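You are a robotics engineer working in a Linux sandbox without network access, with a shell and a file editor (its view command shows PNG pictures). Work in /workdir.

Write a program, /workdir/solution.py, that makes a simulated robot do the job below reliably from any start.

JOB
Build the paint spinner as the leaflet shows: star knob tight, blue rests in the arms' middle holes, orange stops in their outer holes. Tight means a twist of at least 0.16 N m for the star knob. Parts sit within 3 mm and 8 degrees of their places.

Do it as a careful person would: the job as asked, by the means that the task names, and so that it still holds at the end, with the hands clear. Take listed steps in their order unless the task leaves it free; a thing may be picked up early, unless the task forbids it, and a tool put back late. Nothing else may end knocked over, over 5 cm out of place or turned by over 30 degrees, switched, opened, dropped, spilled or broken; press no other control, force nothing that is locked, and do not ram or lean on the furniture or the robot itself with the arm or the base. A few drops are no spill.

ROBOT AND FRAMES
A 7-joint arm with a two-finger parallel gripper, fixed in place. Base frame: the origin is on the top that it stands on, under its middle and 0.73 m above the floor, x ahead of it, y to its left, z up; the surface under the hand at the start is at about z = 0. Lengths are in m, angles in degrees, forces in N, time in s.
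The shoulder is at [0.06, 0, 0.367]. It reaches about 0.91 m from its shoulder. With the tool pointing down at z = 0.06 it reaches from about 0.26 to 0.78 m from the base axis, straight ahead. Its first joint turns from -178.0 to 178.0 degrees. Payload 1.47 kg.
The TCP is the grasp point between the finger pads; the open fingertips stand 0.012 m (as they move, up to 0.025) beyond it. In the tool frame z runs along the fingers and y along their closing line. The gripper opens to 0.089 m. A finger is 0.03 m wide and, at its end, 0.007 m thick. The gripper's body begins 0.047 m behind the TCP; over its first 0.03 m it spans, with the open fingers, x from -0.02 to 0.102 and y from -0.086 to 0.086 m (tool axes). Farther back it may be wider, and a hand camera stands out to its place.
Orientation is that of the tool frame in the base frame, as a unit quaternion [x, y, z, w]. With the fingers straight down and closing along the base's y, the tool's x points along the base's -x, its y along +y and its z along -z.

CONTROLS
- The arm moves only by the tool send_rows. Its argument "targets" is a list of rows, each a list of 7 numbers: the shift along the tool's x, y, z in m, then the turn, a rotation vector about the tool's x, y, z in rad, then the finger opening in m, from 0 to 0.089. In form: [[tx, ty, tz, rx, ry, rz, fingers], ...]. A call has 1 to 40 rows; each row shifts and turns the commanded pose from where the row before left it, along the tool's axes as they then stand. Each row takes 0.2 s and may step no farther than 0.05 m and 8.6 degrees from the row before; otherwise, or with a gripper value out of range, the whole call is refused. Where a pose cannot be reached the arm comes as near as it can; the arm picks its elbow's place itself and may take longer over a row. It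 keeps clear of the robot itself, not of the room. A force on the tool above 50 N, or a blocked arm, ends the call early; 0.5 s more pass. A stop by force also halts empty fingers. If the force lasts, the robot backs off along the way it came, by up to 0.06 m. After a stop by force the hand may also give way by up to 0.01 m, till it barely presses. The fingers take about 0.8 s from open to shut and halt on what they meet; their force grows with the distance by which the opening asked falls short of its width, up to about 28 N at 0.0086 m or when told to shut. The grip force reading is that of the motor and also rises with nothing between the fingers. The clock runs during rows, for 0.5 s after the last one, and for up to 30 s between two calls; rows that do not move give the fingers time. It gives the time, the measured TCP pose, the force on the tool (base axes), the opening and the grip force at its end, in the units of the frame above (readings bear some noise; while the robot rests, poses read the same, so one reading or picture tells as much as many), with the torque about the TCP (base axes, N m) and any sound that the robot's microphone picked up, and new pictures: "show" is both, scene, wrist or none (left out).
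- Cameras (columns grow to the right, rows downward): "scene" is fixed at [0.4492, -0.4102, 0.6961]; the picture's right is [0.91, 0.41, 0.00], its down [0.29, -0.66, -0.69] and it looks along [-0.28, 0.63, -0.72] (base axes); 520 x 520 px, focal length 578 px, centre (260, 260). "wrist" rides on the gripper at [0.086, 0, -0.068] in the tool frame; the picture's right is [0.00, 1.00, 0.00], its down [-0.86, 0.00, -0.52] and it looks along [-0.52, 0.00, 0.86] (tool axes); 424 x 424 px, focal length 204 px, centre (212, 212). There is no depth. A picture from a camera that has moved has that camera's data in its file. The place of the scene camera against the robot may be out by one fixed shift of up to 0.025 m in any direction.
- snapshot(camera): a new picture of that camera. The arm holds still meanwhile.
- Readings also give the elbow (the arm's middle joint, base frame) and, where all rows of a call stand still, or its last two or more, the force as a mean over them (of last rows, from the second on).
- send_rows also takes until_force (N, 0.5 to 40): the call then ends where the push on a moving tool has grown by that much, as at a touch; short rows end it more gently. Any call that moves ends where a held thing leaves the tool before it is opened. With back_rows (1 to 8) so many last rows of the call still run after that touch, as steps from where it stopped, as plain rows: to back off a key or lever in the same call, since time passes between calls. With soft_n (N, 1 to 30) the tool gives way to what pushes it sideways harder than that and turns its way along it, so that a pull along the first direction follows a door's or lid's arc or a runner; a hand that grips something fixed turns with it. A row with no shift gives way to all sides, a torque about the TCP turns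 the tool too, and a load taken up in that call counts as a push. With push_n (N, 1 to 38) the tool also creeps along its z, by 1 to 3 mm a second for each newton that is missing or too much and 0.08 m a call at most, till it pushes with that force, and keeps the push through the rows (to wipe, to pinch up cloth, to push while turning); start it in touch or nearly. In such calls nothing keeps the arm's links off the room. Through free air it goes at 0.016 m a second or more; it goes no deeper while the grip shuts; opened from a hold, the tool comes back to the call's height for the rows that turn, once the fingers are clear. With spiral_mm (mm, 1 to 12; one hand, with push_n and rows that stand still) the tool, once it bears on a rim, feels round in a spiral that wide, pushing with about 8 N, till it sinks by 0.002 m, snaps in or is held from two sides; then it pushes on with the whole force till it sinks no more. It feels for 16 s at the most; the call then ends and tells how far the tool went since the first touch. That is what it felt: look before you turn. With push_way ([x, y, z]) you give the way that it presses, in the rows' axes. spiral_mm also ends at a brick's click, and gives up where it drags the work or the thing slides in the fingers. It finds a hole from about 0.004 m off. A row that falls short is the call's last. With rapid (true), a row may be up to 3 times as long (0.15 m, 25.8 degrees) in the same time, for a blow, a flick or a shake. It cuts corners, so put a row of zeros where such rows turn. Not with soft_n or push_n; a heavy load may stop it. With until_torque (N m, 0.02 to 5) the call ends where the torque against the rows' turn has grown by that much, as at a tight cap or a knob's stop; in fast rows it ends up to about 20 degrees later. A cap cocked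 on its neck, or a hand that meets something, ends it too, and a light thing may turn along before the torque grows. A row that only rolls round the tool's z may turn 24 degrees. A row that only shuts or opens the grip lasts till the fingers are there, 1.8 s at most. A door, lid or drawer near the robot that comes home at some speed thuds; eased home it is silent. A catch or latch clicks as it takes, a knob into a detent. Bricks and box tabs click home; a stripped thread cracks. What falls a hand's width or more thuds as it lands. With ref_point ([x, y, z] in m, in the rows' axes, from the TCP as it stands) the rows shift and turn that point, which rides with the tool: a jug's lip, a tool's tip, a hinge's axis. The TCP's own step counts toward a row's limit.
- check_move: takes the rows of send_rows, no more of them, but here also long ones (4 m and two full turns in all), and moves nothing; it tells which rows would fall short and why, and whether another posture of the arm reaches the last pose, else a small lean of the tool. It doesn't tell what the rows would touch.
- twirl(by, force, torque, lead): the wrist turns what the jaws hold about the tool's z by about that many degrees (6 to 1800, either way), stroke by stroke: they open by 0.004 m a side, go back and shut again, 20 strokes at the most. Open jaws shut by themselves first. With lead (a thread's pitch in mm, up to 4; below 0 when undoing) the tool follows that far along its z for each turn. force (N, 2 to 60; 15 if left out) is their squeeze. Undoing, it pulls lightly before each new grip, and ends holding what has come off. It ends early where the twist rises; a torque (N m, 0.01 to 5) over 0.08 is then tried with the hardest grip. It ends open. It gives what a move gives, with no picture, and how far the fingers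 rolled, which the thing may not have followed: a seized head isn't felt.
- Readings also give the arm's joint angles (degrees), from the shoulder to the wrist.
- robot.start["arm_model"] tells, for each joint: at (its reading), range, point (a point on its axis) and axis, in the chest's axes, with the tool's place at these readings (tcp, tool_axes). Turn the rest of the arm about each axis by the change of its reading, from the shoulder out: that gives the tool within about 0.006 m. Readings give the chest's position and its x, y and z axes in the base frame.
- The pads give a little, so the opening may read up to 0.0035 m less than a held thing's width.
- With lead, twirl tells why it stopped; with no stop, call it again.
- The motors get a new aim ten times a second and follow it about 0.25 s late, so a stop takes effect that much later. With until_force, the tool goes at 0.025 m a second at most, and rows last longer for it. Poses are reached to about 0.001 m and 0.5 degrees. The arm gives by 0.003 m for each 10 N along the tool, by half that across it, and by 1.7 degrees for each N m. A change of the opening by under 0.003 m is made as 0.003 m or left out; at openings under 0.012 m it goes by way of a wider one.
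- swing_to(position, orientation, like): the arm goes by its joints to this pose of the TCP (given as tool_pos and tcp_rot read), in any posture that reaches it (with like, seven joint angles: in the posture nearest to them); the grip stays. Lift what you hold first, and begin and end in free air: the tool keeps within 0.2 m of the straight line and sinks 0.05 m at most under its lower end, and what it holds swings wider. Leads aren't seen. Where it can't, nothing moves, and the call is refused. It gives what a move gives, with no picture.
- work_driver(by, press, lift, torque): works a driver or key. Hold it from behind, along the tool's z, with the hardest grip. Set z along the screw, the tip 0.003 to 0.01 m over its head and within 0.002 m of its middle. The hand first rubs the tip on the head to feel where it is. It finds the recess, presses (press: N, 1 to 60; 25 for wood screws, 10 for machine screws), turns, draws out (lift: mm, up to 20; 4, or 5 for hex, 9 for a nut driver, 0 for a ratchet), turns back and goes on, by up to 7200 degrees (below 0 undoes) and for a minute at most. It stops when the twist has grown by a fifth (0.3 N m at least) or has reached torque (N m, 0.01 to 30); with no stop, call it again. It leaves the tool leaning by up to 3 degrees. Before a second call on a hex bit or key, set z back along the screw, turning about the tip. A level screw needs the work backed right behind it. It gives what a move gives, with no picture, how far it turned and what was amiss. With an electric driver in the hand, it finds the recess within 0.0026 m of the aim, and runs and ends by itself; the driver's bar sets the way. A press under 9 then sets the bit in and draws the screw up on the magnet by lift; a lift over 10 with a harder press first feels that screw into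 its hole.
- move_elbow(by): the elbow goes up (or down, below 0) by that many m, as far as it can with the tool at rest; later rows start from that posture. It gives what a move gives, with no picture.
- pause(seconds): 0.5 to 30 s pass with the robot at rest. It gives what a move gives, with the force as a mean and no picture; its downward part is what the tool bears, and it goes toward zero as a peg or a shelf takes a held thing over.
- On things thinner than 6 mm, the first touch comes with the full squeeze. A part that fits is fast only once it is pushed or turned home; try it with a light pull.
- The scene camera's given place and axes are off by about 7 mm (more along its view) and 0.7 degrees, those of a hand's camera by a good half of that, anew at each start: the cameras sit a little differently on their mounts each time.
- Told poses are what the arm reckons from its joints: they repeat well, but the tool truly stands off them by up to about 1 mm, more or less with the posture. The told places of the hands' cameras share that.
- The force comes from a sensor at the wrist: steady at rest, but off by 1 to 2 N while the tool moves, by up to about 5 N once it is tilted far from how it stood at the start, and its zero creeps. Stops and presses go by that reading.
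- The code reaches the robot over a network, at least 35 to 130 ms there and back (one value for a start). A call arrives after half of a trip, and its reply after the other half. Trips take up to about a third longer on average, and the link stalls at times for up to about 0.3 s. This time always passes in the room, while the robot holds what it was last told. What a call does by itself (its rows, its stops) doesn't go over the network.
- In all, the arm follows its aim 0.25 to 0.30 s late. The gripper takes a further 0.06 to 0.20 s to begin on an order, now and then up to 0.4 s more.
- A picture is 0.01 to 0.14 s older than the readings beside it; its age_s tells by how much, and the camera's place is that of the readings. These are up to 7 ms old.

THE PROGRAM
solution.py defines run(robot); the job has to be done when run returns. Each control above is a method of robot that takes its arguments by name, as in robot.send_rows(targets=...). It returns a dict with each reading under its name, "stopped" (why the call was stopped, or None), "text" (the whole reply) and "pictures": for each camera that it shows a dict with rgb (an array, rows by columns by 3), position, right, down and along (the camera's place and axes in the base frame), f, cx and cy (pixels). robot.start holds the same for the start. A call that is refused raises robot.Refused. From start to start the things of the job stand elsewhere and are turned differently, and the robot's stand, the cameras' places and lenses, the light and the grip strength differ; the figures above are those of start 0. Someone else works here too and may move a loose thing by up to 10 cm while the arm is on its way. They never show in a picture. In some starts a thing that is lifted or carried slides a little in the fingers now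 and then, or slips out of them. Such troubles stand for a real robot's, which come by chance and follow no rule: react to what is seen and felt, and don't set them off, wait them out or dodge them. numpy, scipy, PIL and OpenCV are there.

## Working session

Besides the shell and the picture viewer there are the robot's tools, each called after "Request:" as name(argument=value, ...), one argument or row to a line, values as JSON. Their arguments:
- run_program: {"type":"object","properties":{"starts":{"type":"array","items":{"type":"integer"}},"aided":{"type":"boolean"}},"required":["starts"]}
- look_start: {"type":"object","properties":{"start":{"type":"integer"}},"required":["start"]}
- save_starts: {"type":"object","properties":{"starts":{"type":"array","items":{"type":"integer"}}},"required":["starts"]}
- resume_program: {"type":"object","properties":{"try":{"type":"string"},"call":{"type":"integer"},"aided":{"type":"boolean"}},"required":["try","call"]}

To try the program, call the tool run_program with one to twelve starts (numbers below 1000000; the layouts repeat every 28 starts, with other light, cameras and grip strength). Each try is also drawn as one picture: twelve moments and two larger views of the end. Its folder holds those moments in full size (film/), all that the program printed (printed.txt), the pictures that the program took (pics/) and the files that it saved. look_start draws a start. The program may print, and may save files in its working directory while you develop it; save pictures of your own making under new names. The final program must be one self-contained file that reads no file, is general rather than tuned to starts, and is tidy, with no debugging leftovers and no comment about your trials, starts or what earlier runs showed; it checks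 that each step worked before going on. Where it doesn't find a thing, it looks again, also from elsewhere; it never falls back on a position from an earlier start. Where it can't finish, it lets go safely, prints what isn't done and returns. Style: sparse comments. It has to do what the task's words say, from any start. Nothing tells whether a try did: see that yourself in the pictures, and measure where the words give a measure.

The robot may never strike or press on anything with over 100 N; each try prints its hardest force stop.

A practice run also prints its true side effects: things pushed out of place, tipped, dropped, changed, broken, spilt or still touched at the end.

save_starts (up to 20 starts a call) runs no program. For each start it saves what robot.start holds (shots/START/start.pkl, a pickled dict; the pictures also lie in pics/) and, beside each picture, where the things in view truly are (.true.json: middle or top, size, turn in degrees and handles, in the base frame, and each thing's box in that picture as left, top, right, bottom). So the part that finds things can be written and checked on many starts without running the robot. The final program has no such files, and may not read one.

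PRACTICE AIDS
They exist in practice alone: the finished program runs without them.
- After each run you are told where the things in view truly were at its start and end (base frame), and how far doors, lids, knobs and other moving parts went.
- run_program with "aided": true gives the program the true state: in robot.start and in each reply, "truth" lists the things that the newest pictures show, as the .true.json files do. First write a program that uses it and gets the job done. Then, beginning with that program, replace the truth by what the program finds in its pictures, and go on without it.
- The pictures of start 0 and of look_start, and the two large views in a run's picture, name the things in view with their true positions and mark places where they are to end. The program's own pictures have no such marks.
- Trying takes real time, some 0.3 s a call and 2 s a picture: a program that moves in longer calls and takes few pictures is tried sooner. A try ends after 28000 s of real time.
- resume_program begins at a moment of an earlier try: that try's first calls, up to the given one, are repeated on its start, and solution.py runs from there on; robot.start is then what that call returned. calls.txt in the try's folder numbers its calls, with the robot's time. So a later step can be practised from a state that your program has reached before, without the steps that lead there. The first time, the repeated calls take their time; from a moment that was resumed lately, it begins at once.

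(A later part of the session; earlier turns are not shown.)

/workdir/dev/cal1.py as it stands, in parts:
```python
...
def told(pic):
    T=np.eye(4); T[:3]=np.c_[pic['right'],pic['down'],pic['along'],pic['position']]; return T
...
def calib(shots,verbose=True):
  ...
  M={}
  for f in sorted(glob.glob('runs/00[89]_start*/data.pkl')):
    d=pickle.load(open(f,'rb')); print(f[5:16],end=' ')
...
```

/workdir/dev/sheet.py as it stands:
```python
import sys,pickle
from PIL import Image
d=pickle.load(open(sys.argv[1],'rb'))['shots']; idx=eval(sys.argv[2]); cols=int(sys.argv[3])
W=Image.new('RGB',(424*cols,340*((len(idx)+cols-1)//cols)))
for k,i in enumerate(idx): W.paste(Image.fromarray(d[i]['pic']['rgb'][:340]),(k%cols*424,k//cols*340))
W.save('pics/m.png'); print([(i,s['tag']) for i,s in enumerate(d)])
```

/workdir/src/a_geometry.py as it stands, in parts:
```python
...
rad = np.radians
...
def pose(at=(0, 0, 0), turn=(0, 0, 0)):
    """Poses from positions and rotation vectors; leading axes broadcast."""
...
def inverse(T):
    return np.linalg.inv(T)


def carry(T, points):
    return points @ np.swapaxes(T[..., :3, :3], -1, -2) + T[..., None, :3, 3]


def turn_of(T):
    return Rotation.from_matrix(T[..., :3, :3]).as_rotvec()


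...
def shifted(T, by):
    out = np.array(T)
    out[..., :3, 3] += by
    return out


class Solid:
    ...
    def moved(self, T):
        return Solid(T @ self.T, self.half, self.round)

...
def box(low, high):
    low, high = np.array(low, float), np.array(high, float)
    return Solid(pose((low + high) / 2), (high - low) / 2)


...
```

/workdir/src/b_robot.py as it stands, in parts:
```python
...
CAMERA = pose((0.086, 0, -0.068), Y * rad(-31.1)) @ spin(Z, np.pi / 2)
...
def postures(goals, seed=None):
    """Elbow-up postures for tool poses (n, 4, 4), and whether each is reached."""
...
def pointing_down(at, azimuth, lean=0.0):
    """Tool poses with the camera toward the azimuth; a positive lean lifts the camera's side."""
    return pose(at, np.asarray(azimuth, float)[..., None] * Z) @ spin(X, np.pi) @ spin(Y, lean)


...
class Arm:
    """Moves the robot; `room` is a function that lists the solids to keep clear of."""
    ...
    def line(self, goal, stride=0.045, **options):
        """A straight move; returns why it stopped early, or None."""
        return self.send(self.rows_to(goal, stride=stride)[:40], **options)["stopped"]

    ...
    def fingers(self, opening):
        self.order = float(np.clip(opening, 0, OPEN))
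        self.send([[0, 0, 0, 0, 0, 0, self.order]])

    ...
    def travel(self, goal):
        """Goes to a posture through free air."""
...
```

Request:
resume_program(
  try="007_start7",
  call=124,
  aided=true,
)

```text
start 7: the program ran to its end; ended at 396 s after 99 calls; force stops 0; side effects: sp stop2 is still touched; picture: runs/010_start7/film.png
truly, at the start (base frame, m): spinner foot middle [0.29, 0.02, 0.043], turned -90.0 degrees; thrust bearing middle [0.215, 0.202, 0.013], turned -90.0 degrees; spinner hub middle [0.295, 0.205, 0.024], turned -90.0 degrees; spinner arm middle [0.305, 0.328, 0.015], turned 0.0 degrees; spinner arm middle [0.305, 0.272, 0.015], turned 0.0 degrees; blue canvas rest middle [0.156, -0.177, 0.011], turned 70.0 degrees; blue canvas rest middle [0.244, -0.17, 0.027], turned -89.0 degrees; blue canvas rest middle [0.292, -0.169, 0.027], turned -89.0 degrees; blue canvas rest middle [0.351, -0.14, 0.025], turned 48.0 degrees; orange canvas stop middle [0.197, -0.221, 0.034], turned -89.0 degrees; orange canvas stop middle [0.245, -0.22, 0.034], turned -89.0 degrees; orange canvas stop middle [0.293, -0.219, 0.034], turned -89.0 degrees; orange canvas stop middle [0.341, -0.218, 0.034], turned -89.0 degrees; star knob middle [0.443, 0.193, 0.02], turned -111.0 degrees; spinner leaflet middle [0.609, -0.008, 0.133], turned -89.0 degrees; peg board middle [0.268, -0.195, 0.011], turned -89.0 degrees
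truly, at the end (base frame, m): spinner foot middle [0.29, 0.02, 0.043], turned -90.0 degrees; spinner hub middle [0.29, 0.02, 0.052], turned -132.0 degrees; spinner arm middle [0.291, 0.02, 0.065], turned -42.0 degrees; spinner arm middle [0.29, 0.02, 0.065], turned -132.0 degrees; blue canvas rest middle [0.157, -0.177, 0.012], turned 74.0 degrees; blue canvas rest middle [0.244, -0.17, 0.027], turned -89.0 degrees; blue canvas rest middle [0.292, -0.169, 0.027], turned -89.0 degrees; blue canvas rest middle [0.351, -0.14, 0.025], turned 48.0 degrees; orange canvas stop middle [0.197, -0.221, 0.034], turned -89.0 degrees; orange canvas stop middle [0.245, -0.22, 0.034], turned -89.0 degrees; orange canvas stop middle [0.372, -0.054, 0.1], turned -128.0 degrees; orange canvas stop middle [0.341, -0.218, 0.034], turned -89.0 degrees; star knob middle [0.29, 0.02, 0.085], turned 85.0 degrees; peg board middle [0.268, -0.195, 0.011], turned -89.0 degrees; spinner leaflet middle [0.609, -0.008, 0.133], turned -89.0 degrees; spinner parts board middle [0.305, 0.26, 0.004], turned -90.0 degrees
0.028, 0.014], 'yaw': -130.0, 'tilt': 180, 'foot_top_z': [0.058, 0.072]}
{'name': 'spinner leaflet', 'centre': [0.609, -0.008, 0.133], 'size': [0.42, 0.193, 0.265], 'yaw': -89.0, 'tilt': 0, 'foot_top_z': [0.0, 0.265]}
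{'name': 'spinner parts board', 'centre': [0.305, 0.26, 0.004], 'size': [0.19, 0.28, 0.008], 'yaw': -90.0, 'tilt': 0, 'foot_top_z': [0.0, 0.008]}
hole [ 0.37426489 -0.05070664  0.072     ]
w 0.016
[-0.3, 0.1, -0.3]
(0, 0) z -13.9 [-0.2, 0.1, 0.5] [-0.01, -0.02, 0.0] [([0.29, 0.02, 0.066], -40.0, 1), ([0.29, 0.02, 0.065], -130.0, 179), ([0.375, -0.051, 0.082], -129.0, 0)]
(1, 0) z -14.1 [-1.2, 0.5, 0.3] [0.1, 0.04, 0.0] [([0.291, 0.02, 0.065], -40.0, 1), ([0.29, 0.02, 0.065], -130.0, 179), ([0.375, -0.051, 0.082], -129.0, 0)]
(2, 0) z -6.5 [-1.0, 0.4, 0.7] [0.06, -0.02, 0.01] [([0.29, 0.02, 0.066], -40.0, 3), ([0.29, 0.02, 0.066], -130.0, 178), ([0.376, -0.052, 0.09], -129.0, 1)]
(3, 0) z -5.1 [-0.4, -0.1, 1.1] [0.02, -0.05, 0.0] [([0.291, 0.02, 0.066], -40.0, 3), ([0.29, 0.02, 0.066], -130.0, 177), ([0.377, -0.053, 0.091], -128.0, 0)]
(-1, 0) z -13.8 [0.3, -0.3, 0.3] [0.01, -0.02, 0.0] [([0.29, 0.02, 0.066], -40.0, 1), ([0.29, 0.02, 0.065], -130.0, 179), ([0.373, -0.051, 0.082], -128.0, 0)]
(-2, 0) z -5.1 [0.6, -0.6, -0.5] [-0.03, -0.03, 0.0] [([0.289, 0.02, 0.065], -40.0, 0), ([0.29, 0.02, 0.065], -130.0, 180), ([0.373, -0.049, 0.091], -128.0, 1)]
(-3, 0) z -4.6 [0.9, -1.1, 0.4] [-0.02, -0.1, -0.01] [([0.29, 0.02, 0.066], -40.0, 2), ([0.29, 0.02, 0.066], -130.0, 178), ([0.373, -0.049, 0.092], -128.0, 1)]
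(0, 1) z -14.1 [0.0, -0.2, 0.3] [0.01, -0.03, 0.0] [([0.29, 0.02, 0.066], -40.0, 1), ([0.29, 0.02, 0.065], -130.0, 179), ([0.375, -0.05, 0.082], -128.0, 1)]
(0, 2) z -4.7 [-0.1, -0.2, 0.6] [0.01, -0.04, 0.0] [([0.29, 0.02, 0.066], -40.0, 3), ([0.29, 0.02, 0.066], -131.0, 178), ([0.376, -0.05, 0.092], -128.0, 0)]
(0, 3) z -4.7 [-0.1, -0.2, 0.7] [0.01, -0.07, 0.0] [([0.29, 0.02, 0.066], -41.0, 3), ([0.29, 0.02, 0.066], -131.0, 178), ([0.377, -0.049, 0.092], -128.0, 1)]
(0, -1) z -14.7 [-0.1, -0.2, 0.1] [0.02, -0.02, 0.0] [([0.291, 0.02, 0.066], -41.0, 2), ([0.29, 0.02, 0.065], -131.0, 178), ([0.374, -0.051, 0.081], -128.0, 1)]
(0, -2) z -14.2 [-0.5, -0.1, 0.0] [0.06, -0.01, 0.0] [([0.291, 0.02, 0.066], -41.0, 2), ([0.29, 0.02, 0.065], -131.0, 178), ([0.373, -0.053, 0.082], -128.0, 1)]
(0, -3) z -14.2 [-0.2, -0.1, 0.2] [0.02, -0.03, 0.0] [([0.291, 0.02, 0.066], -42.0, 1), ([0.29, 0.02, 0.065], -131.0, 179), ([0.372, -0.054, 0.082], -128.0, 1)]
```

```bash
cd /workdir && python3 dev/sheet.py runs/010_start7/data.pkl "[0,1,3,4,5,6,7,8,9,12,13,23]" 4 | cut -c1-600
```

```text
[(0, 'rotor'), (1, 'rotor'), (2, 'rotor'), (3, 'pre'), (4, 'at'), (5, 'grip'), (6, 'held'), (7, 'over'), (8, 'above(0, 0)'), (9, 'down(0, 0)'), (10, 'above(1, 0)'), (11, 'down(1, 0)'), (12, 'above(2, 0)'), (13, 'down(2, 0)'), (14, 'above(3, 0)'), (15, 'down(3, 0)'), (16, 'above(-1, 0)'), (17, 'down(-1, 0)'), (18, 'above(-2, 0)'), (19, 'down(-2, 0)'), (20, 'above(-3, 0)'), (21, 'down(-3, 0)'), (22, 'above(0, 1)'), (23, 'down(0, 1)'), (24, 'above(0, 2)'), (25, 'down(0, 2)'), (26, 'above(0, 3)'), (27, 'down(0, 3)'), (28, 'above(0, -1)'), (29, 'down(0, -1)'), (30, 'above(0, -2)'), (31, 'down(0, -2
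```

View /workdir/pics/m.png

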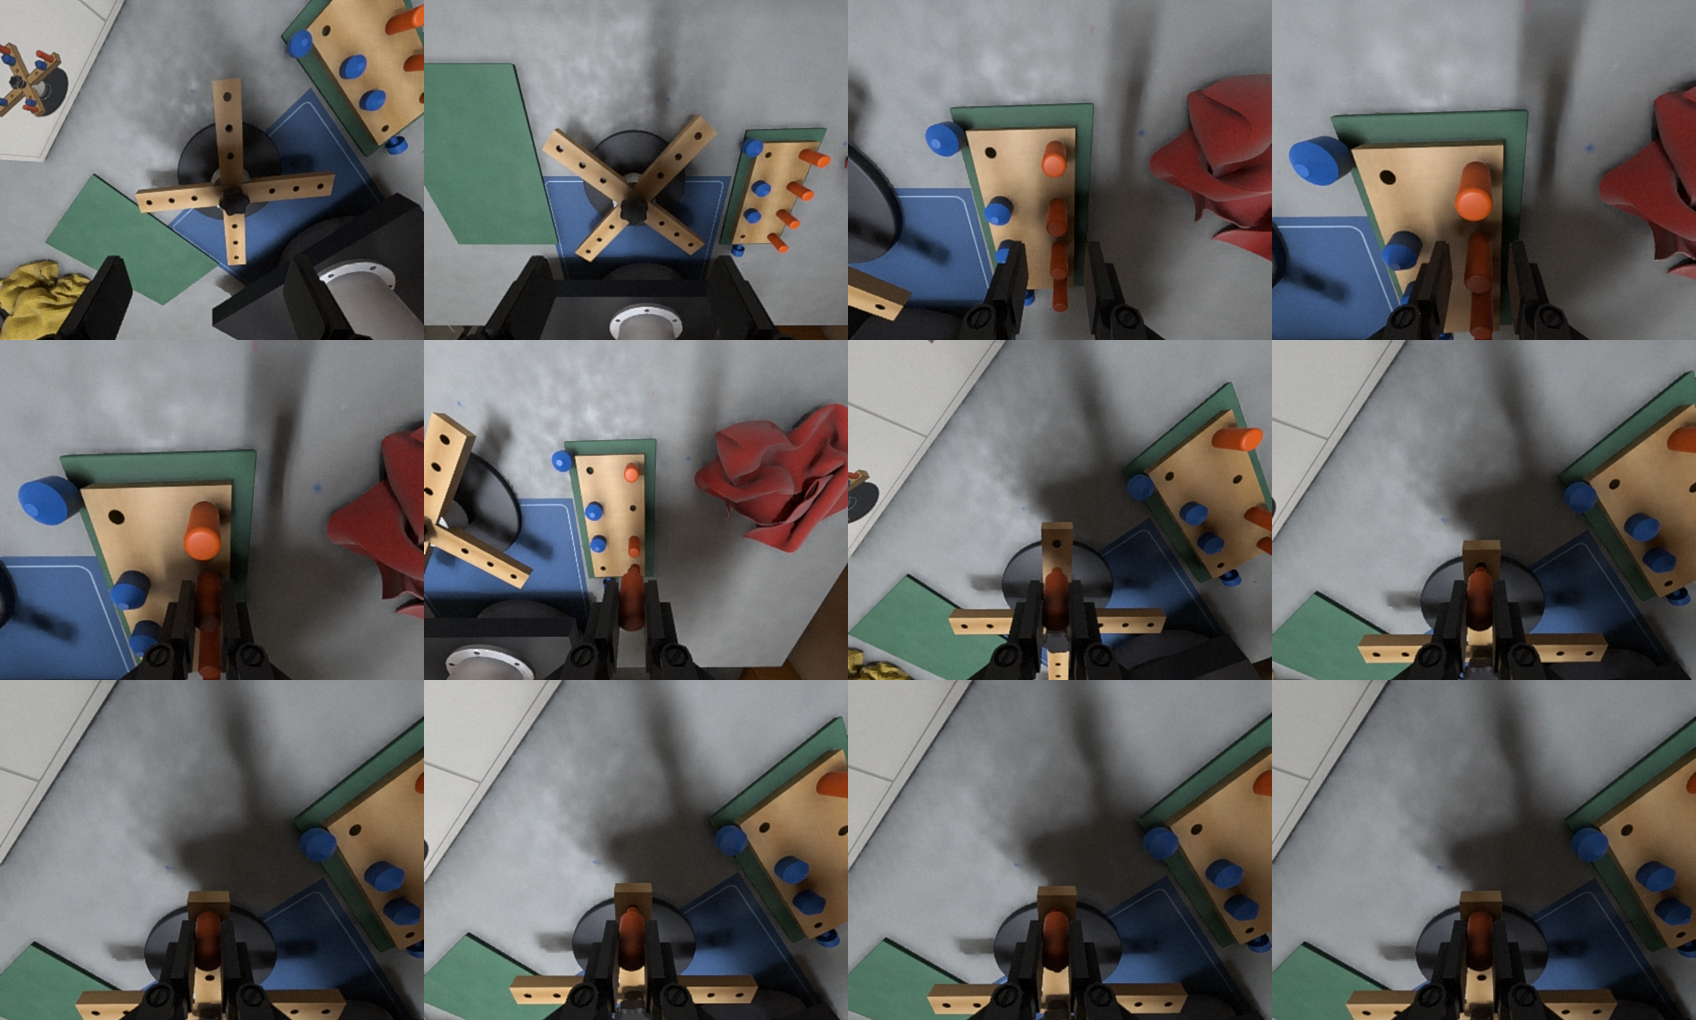

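```bash
cd /workdir && cat > dev/p2.py <<'E'
import pickle
def run(robot):
    tr={t['name']:t for t in robot.start['truth']}
    c=np.array(tr['spinner foot']['centre'])*(1,1,0)
    lf=tr['spinner leaflet']; T=pose((*lf['centre'][:2],0),Z*rad(lf['yaw']))
    room=[box((-0.21,-0.01,0),(0.21,0.01,0.3)).moved(T@pose((0,-0.09,0),X*rad(-27))),box((-0.21,0.04,0),(0.21,0.1,0.26)).moved(T)]
    arm=Arm(robot,lambda:room)
    shots=[]
    def snap(tag):
        r=robot.snapshot(camera='wrist'); shots.append(dict(tag=tag,pic=r['pictures']['wrist'],T=arm.T,w=arm.opening,truth=r['truth'])); 
        f=[x for x in r['truth'] if 'foot' in x['name']][0]; print(tag,f['centre'],f['yaw'],f['tilt'],arm.reply['contact_force'],arm.reply['ft_torque'],arm.opening); return np.array(f['centre'])*(1,1,0)
    def go(T):
        q,ok=postures(T[None]); assert ok[0]; arm.travel(q[0])
    az=rad(0)
    arm.fingers(0.035)
    go(pointing_down(c+Z*0.15,az)); c=snap('pre')
    arm.line(pointing_down(c+Z*0.13,az)); c=snap('pre')
    arm.line(pointing_down(c+Z*0.058,az)); snap('at'); arm.fingers(0); snap('grip')
    for k in range(4):
        arm.line(shifted(arm.T,X*0.011),stride=0.006); snap('slide')
    arm.fingers(0.035); snap('open')
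    arm.fingers(0)
    arm.line(shifted(arm.T,Z*0.01),stride=0.004); snap('lift')
    arm.line(shifted(arm.T,X*0.02),stride=0.01); snap('lift')
    arm.line(shifted(arm.T,-Z*0.01),stride=0.004); snap('lift')
    arm.fingers(0.035); arm.line(shifted(arm.T,Z*0.1)); snap('end')
E
cat src/a_geometry.py src/b_robot.py dev/p2.py > solution.py
```

```text
(no output)
```

Request:
run_program(
  starts=[1],
  aided=true,
)

```text
start 1: the program crashed; ended at 0 s after 0 calls; force stops 0; side effects: none; picture: runs/011_start1/film.png
truly, at the start (base frame, m): spinner foot middle [0.226, 0.184, 0.043], turned -45.0 degrees; spinner hub middle [0.079, 0.328, 0.024], turned -41.0 degrees; spinner arm middle [-0.008, 0.416, 0.015], turned 49.0 degrees; spinner arm middle [0.035, 0.379, 0.015], turned 49.0 degrees; blue canvas rest middle [0.303, -0.011, 0.027], turned -44.0 degrees; blue canvas rest middle [0.336, 0.023, 0.027], turned -44.0 degrees; blue canvas rest middle [0.37, 0.058, 0.027], turned -44.0 degrees; blue canvas rest middle [0.383, 0.126, 0.017], turned -47.0 degrees; orange canvas stop middle [0.339, -0.046, 0.034], turned -44.0 degrees; orange canvas stop middle [0.372, -0.012, 0.034], turned -44.0 degrees; orange canvas stop middle [0.406, 0.023, 0.034], turned -44.0 degrees; orange canvas stop middle [0.439, 0.057, 0.034], turned -44.0 degrees; star knob middle [0.162, 0.409, 0.02], turned 4.0 degrees; red tea towel middle [0.56, -0.097, 0.019], its own corners [[0.561, -0.046, 0.001], [0.475, -0.085, 0.024], [0.479, -0.14, 0.003], [0.655, -0.185, 0.001]], 33% lying open; peg board middle [0.371, 0.023, 0.011], turned -44.0 degrees
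truly, at the end (base frame, m): spinner foot middle [0.226, 0.184, 0.043], turned -45.0 degrees; spinner hub middle [0.079, 0.328, 0.024], turned -41.0 degrees; spinner arm middle [-0.008, 0.416, 0.015], turned 49.0 degrees; spinner arm middle [0.035, 0.379, 0.015], turned 49.0 degrees; blue canvas rest middle [0.303, -0.011, 0.027], turned -44.0 degrees; blue canvas rest middle [0.336, 0.023, 0.027], turned -44.0 degrees; blue canvas rest middle [0.37, 0.058, 0.027], turned -44.0 degrees; blue canvas rest middle [0.383, 0.126, 0.017], turned -47.0 degrees; orange canvas stop middle [0.339, -0.046, 0.034], turned -44.0 degrees; orange canvas stop middle [0.372, -0.012, 0.034], turned -44.0 degrees; orange canvas stop middle [0.406, 0.023, 0.034], turned -44.0 degrees; orange canvas stop middle [0.439, 0.057, 0.034], turned -44.0 degrees; star knob middle [0.162, 0.409, 0.02], turned 4.0 degrees; red tea towel middle [0.56, -0.097, 0.019], its own corners [[0.561, -0.046, 0.001], [0.475, -0.085, 0.024], [0.479, -0.14, 0.003], [0.655, -0.185, 0.001]], 33% lying open; peg board middle [0.371, 0.023, 0.011], turned -44.0 degrees
Traceback (most recent call last):
  File "solution.py", line 362, in run
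    lf=tr['spinner leaflet']; T=pose((*lf['centre'][:2],0),Z*rad(lf['yaw']))
       ~~^^^^^^^^^^^^^^^^^^^
KeyError: 'spinner leaflet'
```

```bash
cd /workdir && sed -i "s/lf=tr\['spinner leaflet'\]/lf=tr.get('spinner leaflet',dict(centre=[0.433,0.4],yaw=-45))/" dev/p2.py && cat src/a_geometry.py src/b_robot.py dev/p2.py > solution.py
```

```text
(no output)
```

Request:
run_program(
  starts=[1],
  aided=true,
)

```text
start 1: the program ran to its end; ended at 23 s after 29 calls; force stops 0; side effects: none; picture: runs/012_start1/film.png
truly, at the start (base frame, m): spinner foot middle [0.226, 0.184, 0.043], turned -45.0 degrees; spinner hub middle [0.079, 0.328, 0.024], turned -41.0 degrees; spinner arm middle [-0.008, 0.416, 0.015], turned 49.0 degrees; spinner arm middle [0.035, 0.379, 0.015], turned 49.0 degrees; blue canvas rest middle [0.303, -0.011, 0.027], turned -44.0 degrees; blue canvas rest middle [0.336, 0.023, 0.027], turned -44.0 degrees; blue canvas rest middle [0.37, 0.058, 0.027], turned -44.0 degrees; blue canvas rest middle [0.383, 0.126, 0.017], turned -47.0 degrees; orange canvas stop middle [0.339, -0.046, 0.034], turned -44.0 degrees; orange canvas stop middle [0.372, -0.012, 0.034], turned -44.0 degrees; orange canvas stop middle [0.406, 0.023, 0.034], turned -44.0 degrees; orange canvas stop middle [0.439, 0.057, 0.034], turned -44.0 degrees; star knob middle [0.162, 0.409, 0.02], turned 4.0 degrees; red tea towel middle [0.56, -0.097, 0.019], its own corners [[0.561, -0.046, 0.001], [0.475, -0.085, 0.024], [0.479, -0.14, 0.003], [0.655, -0.185, 0.001]], 33% lying open; peg board middle [0.371, 0.023, 0.011], turned -44.0 degrees
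truly, at the end (base frame, m): spinner foot middle [0.245, 0.182, 0.043], turned -44.0 degrees; spinner hub middle [0.079, 0.328, 0.024], turned -41.0 degrees; spinner arm middle [-0.008, 0.416, 0.015], turned 49.0 degrees; spinner arm middle [0.035, 0.379, 0.015], turned 49.0 degrees; blue canvas rest middle [0.303, -0.011, 0.027], turned -44.0 degrees; blue canvas rest middle [0.336, 0.023, 0.027], turned -44.0 degrees; blue canvas rest middle [0.37, 0.058, 0.027], turned -44.0 degrees; blue canvas rest middle [0.383, 0.126, 0.017], turned -47.0 degrees; orange canvas stop middle [0.339, -0.046, 0.034], turned -44.0 degrees; orange canvas stop middle [0.372, -0.012, 0.034], turned -44.0 degrees; orange canvas stop middle [0.406, 0.023, 0.034], turned -44.0 degrees; orange canvas stop middle [0.439, 0.057, 0.034], turned -44.0 degrees; star knob middle [0.162, 0.409, 0.02], turned 4.0 degrees; peg board middle [0.371, 0.023, 0.011], turned -44.0 degrees; spinner leaflet middle [0.466, 0.337, 0.133], turned -42.0 degrees; spinner parts board middle [0.044, 0.371, 0.004], turned -41.0 degrees
pre [0.226, 0.184, 0.043] -45.0 0 [-0.3, -0.2, 0.1] [0.01, -0.03, 0.0] 0.0348
pre [0.226, 0.184, 0.043] -45.0 0 [-0.2, 0.2, 0.2] [-0.03, -0.03, 0.0] 0.0348
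at [0.226, 0.184, 0.043] -45.0 0 [0.0, -0.2, 0.1] [0.03, 0.0, -0.01] 0.0348
grip [0.226, 0.184, 0.043] -45.0 0 [-0.1, -3.2, 3.4] [-0.09, -0.06, 0.0] 0.0116
slide [0.228, 0.184, 0.043] -45.0 0 [-13.7, 1.7, 2.4] [0.06, 0.32, -0.02] 0.0116
slide [0.233, 0.183, 0.043] -45.0 0 [-10.8, -0.6, 0.2] [0.0, 0.21, 0.01] 0.0116
slide [0.24, 0.182, 0.043] -44.0 0 [-6.2, -0.9, -1.2] [0.03, 0.03, 0.06] 0.0116
slide [0.245, 0.182, 0.043] -44.0 0 [0.1, 0.1, 0.1] [0.0, 0.02, 0.0] 0.0
open [0.245, 0.182, 0.043] -44.0 0 [0.1, 0.3, -0.2] [-0.03, 0.03, 0.0] 0.0348
lift [0.245, 0.182, 0.043] -44.0 0 [0.1, 0.0, -0.1] [0.01, 0.02, 0.0] 0.0
lift [0.245, 0.182, 0.043] -44.0 0 [-0.1, 0.0, 0.2] [0.0, -0.01, -0.01] 0.0
lift [0.245, 0.182, 0.043] -44.0 0 [0.1, 0.2, 0.3] [-0.02, 0.02, 0.01] 0.0
end [0.245, 0.182, 0.043] -44.0 0 [0.2, 0.3, 0.0] [-0.03, 0.04, 0.0] 0.0348
```

```bash
cd /workdir && sed -i "s/centre=\[0.433,0.4\],yaw=-45/centre=[0.466,0.337],yaw=-42/; s/az=rad(0)/az=rad(-90)/; s/c+Z\*0.058/c+Z*0.054/" dev/p2.py && cat src/a_geometry.py src/b_robot.py dev/p2.py > solution.py
```

```text
(no output)
```

Request:
run_program(
  starts=[1],
  aided=true,
)

```text
start 1: the program ran to its end; ended at 24 s after 29 calls; force stops 0; side effects: none; picture: runs/013_start1/film.png
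truly, at the start (base frame, m): spinner foot middle [0.226, 0.184, 0.043], turned -45.0 degrees; spinner hub middle [0.079, 0.328, 0.024], turned -41.0 degrees; spinner arm middle [-0.008, 0.416, 0.015], turned 49.0 degrees; spinner arm middle [0.035, 0.379, 0.015], turned 49.0 degrees; blue canvas rest middle [0.303, -0.011, 0.027], turned -44.0 degrees; blue canvas rest middle [0.336, 0.023, 0.027], turned -44.0 degrees; blue canvas rest middle [0.37, 0.058, 0.027], turned -44.0 degrees; blue canvas rest middle [0.383, 0.126, 0.017], turned -47.0 degrees; orange canvas stop middle [0.339, -0.046, 0.034], turned -44.0 degrees; orange canvas stop middle [0.372, -0.012, 0.034], turned -44.0 degrees; orange canvas stop middle [0.406, 0.023, 0.034], turned -44.0 degrees; orange canvas stop middle [0.439, 0.057, 0.034], turned -44.0 degrees; star knob middle [0.162, 0.409, 0.02], turned 4.0 degrees; red tea towel middle [0.56, -0.097, 0.019], its own corners [[0.561, -0.046, 0.001], [0.475, -0.085, 0.024], [0.479, -0.14, 0.003], [0.655, -0.185, 0.001]], 33% lying open; peg board middle [0.371, 0.023, 0.011], turned -44.0 degrees
truly, at the end (base frame, m): spinner foot middle [0.288, 0.183, 0.043], turned -44.0 degrees; spinner hub middle [0.079, 0.328, 0.024], turned -41.0 degrees; spinner arm middle [-0.008, 0.416, 0.015], turned 49.0 degrees; spinner arm middle [0.035, 0.379, 0.015], turned 49.0 degrees; blue canvas rest middle [0.303, -0.011, 0.027], turned -44.0 degrees; blue canvas rest middle [0.336, 0.023, 0.027], turned -44.0 degrees; blue canvas rest middle [0.37, 0.058, 0.027], turned -44.0 degrees; blue canvas rest middle [0.383, 0.126, 0.017], turned -47.0 degrees; orange canvas stop middle [0.339, -0.046, 0.034], turned -44.0 degrees; orange canvas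 stop middle [0.372, -0.012, 0.034], turned -44.0 degrees; orange canvas stop middle [0.406, 0.023, 0.034], turned -44.0 degrees; orange canvas stop middle [0.439, 0.057, 0.034], turned -44.0 degrees; star knob middle [0.162, 0.409, 0.02], turned 4.0 degrees; peg board middle [0.371, 0.023, 0.011], turned -44.0 degrees; spinner leaflet middle [0.466, 0.337, 0.133], turned -42.0 degrees; spinner parts board middle [0.044, 0.371, 0.004], turned -41.0 degrees
pre [0.226, 0.184, 0.043] -45.0 0 [0.1, 0.1, 0.2] [0.0, 0.02, 0.0] 0.0348
pre [0.226, 0.184, 0.043] -45.0 0 [0.0, 0.0, 0.3] [-0.01, -0.01, 0.0] 0.0348
at [0.226, 0.184, 0.043] -45.0 0 [0.2, -0.5, 0.1] [0.08, 0.04, 0.0] 0.0348
grip [0.226, 0.184, 0.043] -45.0 0 [-0.6, 0.1, 0.2] [0.01, 0.04, 0.0] 0.0116
slide [0.231, 0.182, 0.043] -44.0 0 [-12.4, 3.2, 0.1] [-0.02, -0.06, -0.02] 0.0116
slide [0.242, 0.18, 0.043] -44.0 0 [-9.1, -1.3, 0.1] [-0.11, 0.19, 0.03] 0.0116
slide [0.255, 0.18, 0.043] -44.0 0 [-2.7, -2.7, -2.5] [0.01, -0.03, 0.02] 0.0116
slide [0.264, 0.181, 0.043] -44.0 0 [-5.9, -1.4, -5.9] [-0.13, -0.04, 0.05] 0.0116
open [0.265, 0.181, 0.043] -44.0 0 [-0.1, 0.1, 0.1] [-0.01, 0.0, 0.0] 0.0352
lift [0.269, 0.182, 0.043] -44.0 0 [-1.4, -1.4, -16.9] [0.11, -0.03, -0.01] 0.0116
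lift [0.287, 0.182, 0.043] -44.0 0 [-7.4, -0.8, -8.5] [0.01, 0.13, -0.01] 0.0116
lift [0.288, 0.183, 0.043] -44.0 0 [-11.5, -5.0, 15.5] [-0.14, 0.29, 0.0] 0.0116
end [0.288, 0.183, 0.043] -44.0 0 [0.4, 0.1, -0.4] [-0.01, 0.06, 0.0] 0.0352
```

```bash
cd /workdir && python3 - <<'E'
exec(open('dev/cal1.py').read().split("if __name__")[0])
d=pickle.load(open('runs/010_start7/data.pkl','rb'))['shots']
for s in d[:14]:
    D=inverse(s['T'])@told(s['pic'])
    print(s['tag'],D[:3,3]*1000,np.degrees(turn_of(inverse(CAMERA)@D)),s['pic'].get('age_s'))
print({k:v for k,v in d[0]['pic'].items() if k!='rgb'})
for f in sorted(glob.glob('runs/009_start*/data.pkl'))[:5]:
    s=pickle.load(open(f,'rb'))['shots'][0]; D=inverse(s['T'])@told(s['pic']); print(D[:3,3]*1000,np.degrees(turn_of(inverse(CAMERA)@D)),s['pic']['f'])
E
```

```text
rotor [ 88.17   0.44 -67.33] [-0.16 -0.06 -0.1 ] 0.082
rotor [ 87.39   1.88 -67.5 ] [ 0.   -0.21  0.05] 0.095
rotor [ 85.99   1.67 -67.56] [ 0.1  -0.14  0.02] 0.08
pre [ 87.57   1.52 -68.09] [ 0.05 -0.06 -0.02] 0.071
at [ 86.94   1.03 -67.02] [-0.04 -0.14 -0.11] 0.082
grip [ 87.44   1.51 -67.62] [-0.02 -0.19  0.  ] 0.082
held [ 87.74   1.61 -67.42] [-0.02 -0.19  0.  ] 0.096
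over [ 87.94   0.63 -67.92] [-0.   -0.13  0.04] 0.083
above(0, 0) [ 88.31   0.24 -67.84] [-0.   -0.07 -0.  ] 0.074
down(0, 0) [ 87.77   0.6  -67.68] [-0.08 -0.16 -0.03] 0.09
above(1, 0) [ 88.23   0.45 -67.8 ] [-0.04 -0.04  0.05] 0.098
down(1, 0) [ 88.35   0.44 -67.42] [-0.1  -0.11 -0.08] 0.085
above(2, 0) [ 88.26   0.45 -67.45] [-0.08 -0.08 -0.06] 0.069
down(2, 0) [ 88.23   0.39 -67.64] [-0.08 -0.03 -0.03] 0.083
{'position': array([ 0.39, -0.04,  0.31]), 'right': array([-0.72, -0.7 , -0.  ]), 'down': array([-0.6 ,  0.61,  0.52]), 'along': array([-0.36,  0.37, -0.86]), 'f': 203.9, 'cx': 212.0, 'cy': 212.0, 'age_s': 0.082}
[ 85.6  -0.9 -67.8] [ 0.03 -0.08  0.02] 203.9
[ 85.6   0.6 -67.9] [ 0.05 -0.04 -0.05] 203.9
[ 87.5   1.3 -67.7] [-0.    0.07  0.09] 203.9
[ 86.86   1.9  -67.77] [-0.03  0.09  0.1 ] 203.9
[ 85.83   0.74 -67.83] [-0.11 -0.06  0.06] 203.9
```

```bash
cd /workdir && python3 - <<'E'
exec(open('dev/cal1.py').read().split("if __name__")[0])
for f in ['runs/010_start7/data.pkl']+sorted(glob.glob('runs/00[89]_start*/data.pkl')):
    d=pickle.load(open(f,'rb'))['shots']
    A=np.concatenate([np.c_[s['T'][:3,:3],np.eye(3)] for s in d]); b=np.concatenate([s['pic']['position']-s['T'][:3,3] for s in d])
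    A=np.r_[A,[[0,0,0,0,0,0.05]]]; b=np.r_[b,0]
    x=np.linalg.lstsq(A,b,rcond=None)[0]
    print(f[5:16],x*1000,'res',np.std((A@x-b)[:-1].reshape(-1,3),0)*1000)
s=d[5]; print(repr(s['pic']['position']),s['pic']['position'].tolist(),s['pic']['right'].tolist(),s['T'][:3,3].tolist())
E
```

```text
010_start7/ [ 86.42  -0.01 -68.03   0.97  -1.5   -0.43] res [0.19 0.17 0.19]
008_start16 [ 86.59  -0.1  -67.82  -0.13  -1.24  -0.08] res [0.2  0.24 0.2 ]
008_start23 [ 86.42  -0.05 -67.85  -0.28   1.63  -0.26] res [0.21 0.2  0.24]
009_start0/ [ 86.56  -0.04 -67.78   0.9   -0.92  -0.14] res [0.14 0.16 0.19]
009_start11 [ 86.59  -0.04 -67.74   1.21   0.65  -0.03] res [0.33 0.22 0.27]
009_start13 [ 86.52   0.01 -67.71  -1.04   1.32  -0.08] res [0.23 0.32 0.31]
009_start14 [ 86.56  -0.06 -67.88  -0.23   1.84  -0.25] res [0.21 0.22 0.17]
009_start17 [ 86.56  -0.1  -67.71   1.05   0.62  -0.06] res [0.21 0.2  0.17]
009_start19 [ 86.59  -0.06 -67.83  -0.26   1.52  -0.17] res [0.19 0.27 0.2 ]
009_start2/ [ 86.51  -0.03 -67.76   1.47   0.84  -0.12] res [0.2  0.22 0.24]
009_start20 [ 86.51   0.12 -67.97  -1.3   -0.74  -0.27] res [0.19 0.24 0.31]
009_start22 [ 86.6   -0.04 -67.84   1.28   1.22  -0.29] res [0.16 0.21 0.25]
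009_start27 [ 86.52   0.03 -67.81  -0.12  -1.16  -0.14] res [0.19 0.2  0.2 ]
009_start3/ [ 86.61   0.05 -67.94   0.84   1.26  -0.34] res [0.26 0.24 0.26]
009_start9/ [ 86.57  -0.01 -67.99  -0.86  -1.31  -0.32] res [0.21 0.21 0.26]
array([ 0.49, -0.12,  0.44]) [0.4922, -0.1182, 0.4429] [-0.2552, -0.9669, 0.0004] [0.4371, -0.1015, 0.3504]
```

```bash
cd /workdir && cat > dev/t6.py <<'E'
exec(open('dev/cal1.py').read().split("if __name__")[0])
import warnings; warnings.simplefilter('ignore')
told0=told
for f in sorted(glob.glob('runs/00[89]_start*/data.pkl'))[:8]:
    d=pickle.load(open(f,'rb'))['shots']
    for s in d: s['pic']['T']=s['T']
    CAM=pose((0.08655,0,-0.06785))@pose(turn=turn_of(CAMERA))
    def b(p):
        T=told0(p); T[:3,3]=(p['T']@CAM)[:3,3]; return T
    def c(p): return p['T']@CAM
    print(f)
    for told in (told0,b,c):
        M,P=calib(d)
E
python3 dev/t6.py | cut -c1-160
```

```text
runs/008_start16/data.pkl
93 14 views 20 mount [ 0.93 -0.53  7.12 -0.03 -0.31  0.64] sd [0.14 0.25 0.15 0.04 0.04 0.02] med err 0.19 z 21.38
93 14 views 20 mount [ 1.13 -0.77  6.66 -0.14 -0.35  0.61] sd [0.15 0.26 0.16 0.04 0.04 0.02] med err 0.26 z 21.66
93 14 views 20 mount [ 1.58 -0.95  7.04 -0.2  -0.49  0.58] sd [0.14 0.27 0.16 0.04 0.04 0.02] med err 0.21 z 21.5
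runs/008_start23/data.pkl
106 14 views 28 mount [ 2.44  1.97  0.59  0.26 -0.25 -0.28] sd [0.13 0.23 0.12 0.05 0.03 0.02] med err 0.19 z 21.77
106 14 views 28 mount [ 2.17  1.51  0.54  0.1  -0.16 -0.31] sd [0.15 0.24 0.13 0.06 0.04 0.03] med err 0.3 z 21.69
106 14 views 28 mount [ 2.11  1.59  0.69  0.09 -0.13 -0.3 ] sd [0.14 0.24 0.14 0.05 0.04 0.03] med err 0.25 z 21.79
runs/009_start0/data.pkl
127 15 views 24 mount [ 0.74  0.4  -1.76  0.49  0.08 -0.04] sd [0.12 0.2  0.12 0.04 0.03 0.02] med err 0.18 z 21.86
127 15 views 24 mount [ 0.6  -0.05 -1.59  0.45  0.11 -0.06] sd [0.13 0.2  0.12 0.04 0.03 0.02] med err 0.16 z 21.54
127 15 views 24 mount [ 0.58 -0.27 -1.37  0.42  0.09 -0.05] sd [0.13 0.2  0.12 0.04 0.03 0.02] med err 0.19 z 21.22
runs/009_start11/data.pkl
118 16 views 24 mount [ 1.96 -0.59 -0.8   0.04 -0.03 -0.09] sd [0.15 0.24 0.18 0.05 0.03 0.03] med err 0.28 z 22.28
118 16 views 24 mount [ 1.75 -0.3  -0.67  0.17  0.06 -0.19] sd [0.15 0.23 0.16 0.04 0.03 0.03] med err 0.28 z 22.13
118 16 views 24 mount [ 1.73 -0.75  0.04  0.14  0.04 -0.06] sd [0.14 0.22 0.15 0.04 0.03 0.02] med err 0.24 z 21.43
runs/009_start13/data.pkl
112 15 views 22 mount [ 0.14  1.03  3.34 -0.4   0.16 -0.13] sd [0.17 0.25 0.15 0.06 0.04 0.02] med err 0.16 z 21.65
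112 15 views 22 mount [ 0.38  0.68  3.95 -0.4   0.12 -0.2 ] sd [0.2  0.27 0.16 0.06 0.05 0.03] med err 0.24 z 21.39
113 15 views 22 mount [ 0.48  1.1   3.33 -0.42  0.09 -0.16] sd [0.19 0.29 0.17 0.06 0.05 0.03] med err 0.25 z 21.92
runs/009_start14/data.pkl
104 17 views 25 mount [ 1.68 -0.93 11.62  0.22 -0.16  0.22] sd [0.16 0.24 0.15 0.05 0.04 0.03] med err 0.22 z 21.33
104 17 views 25 mount [ 1.34 -1.38 11.92  0.22 -0.11  0.26] sd [0.16 0.24 0.15 0.05 0.04 0.03] med err 0.22 z 20.88
104 17 views 25 mount [ 1.79 -1.58 12.06  0.08 -0.24  0.25] sd [0.16 0.25 0.14 0.05 0.04 0.03] med err 0.2 z 21.08
runs/009_start17/data.pkl
93 13 views 18 mount [0.92 1.17 2.78 0.12 0.24 0.08] sd [0.14 0.24 0.15 0.04 0.04 0.03] med err 0.18 z 21.69
93 13 views 18 mount [0.87 0.9  2.99 0.12 0.25 0.06] sd [0.16 0.24 0.16 0.05 0.04 0.03] med err 0.28 z 21.52
94 13 views 18 mount [0.81 0.66 3.1  0.02 0.24 0.12] sd [0.14 0.23 0.15 0.04 0.04 0.03] med err 0.17 z 21.45
runs/009_start19/data.pkl
107 13 views 13 mount [-2.94  4.5  -7.14  0.15  0.05  0.38] sd [0.13 0.23 0.14 0.04 0.03 0.02] med err 0.15 z 22.18
107 13 views 13 mount [-2.97  4.07 -7.    0.11  0.07  0.43] sd [0.13 0.24 0.14 0.04 0.03 0.02] med err 0.25 z 22.04
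107 13 views 13 mount [-2.92  3.7  -6.52  0.07  0.08  0.36] sd [0.13 0.24 0.14 0.04 0.03 0.02] med err 0.17 z 21.53
```

```bash
cd /workdir
cat > dev/crop.py <<'E'
exec(open('dev/cal1.py').read().split("if __name__")[0])
from PIL import Image
M=pickle.load(open('dev/mounts.pkl','rb'))
tiles=[]
for st,name,n in eval(sys.argv[1]):
    f=glob.glob(f'runs/00[89]_start{st}/data.pkl')[0]; d=pickle.load(open(f,'rb'))
    for s in [s for s in d['shots'] if name in s['tag']][:n]:
        t=d['truth'][int(s['tag'].split(':')[0])]; C=told(s['pic'])@M[f]; l=carry(inverse(C),np.array([t['centre']]))[0]
        u,v=l[:2]/l[2]*204+212; r=int(max(t['size'])*0.8/l[2]*204*(0.4 if 'foot' in name or 'arm' in name else 1))
        im=Image.fromarray(s['pic']['rgb']).crop((int(u)-r,int(v)-r,int(u)+r,int(v)+r)).resize((280,280),Image.BICUBIC)
        a=np.array(im)/255.; tiles.append(Image.fromarray((a**0.7*255).astype('u1')))
W=Image.new('RGB',(280*6,280*((len(tiles)+5)//6)))
for k,t in enumerate(tiles): W.paste(t,(k%6*280,k//6*280))
W.save('pics/m.png')
E
python3 dev/crop.py "[(3,'knob',3),(16,'knob',3),(13,'knob',3),(19,'knob',3),(3,'hub',3),(3,'bearing',1),(3,'foot',2),(3,'12:orange',3),(3,'5:blue',3)]"
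```

```text
(no output)
```

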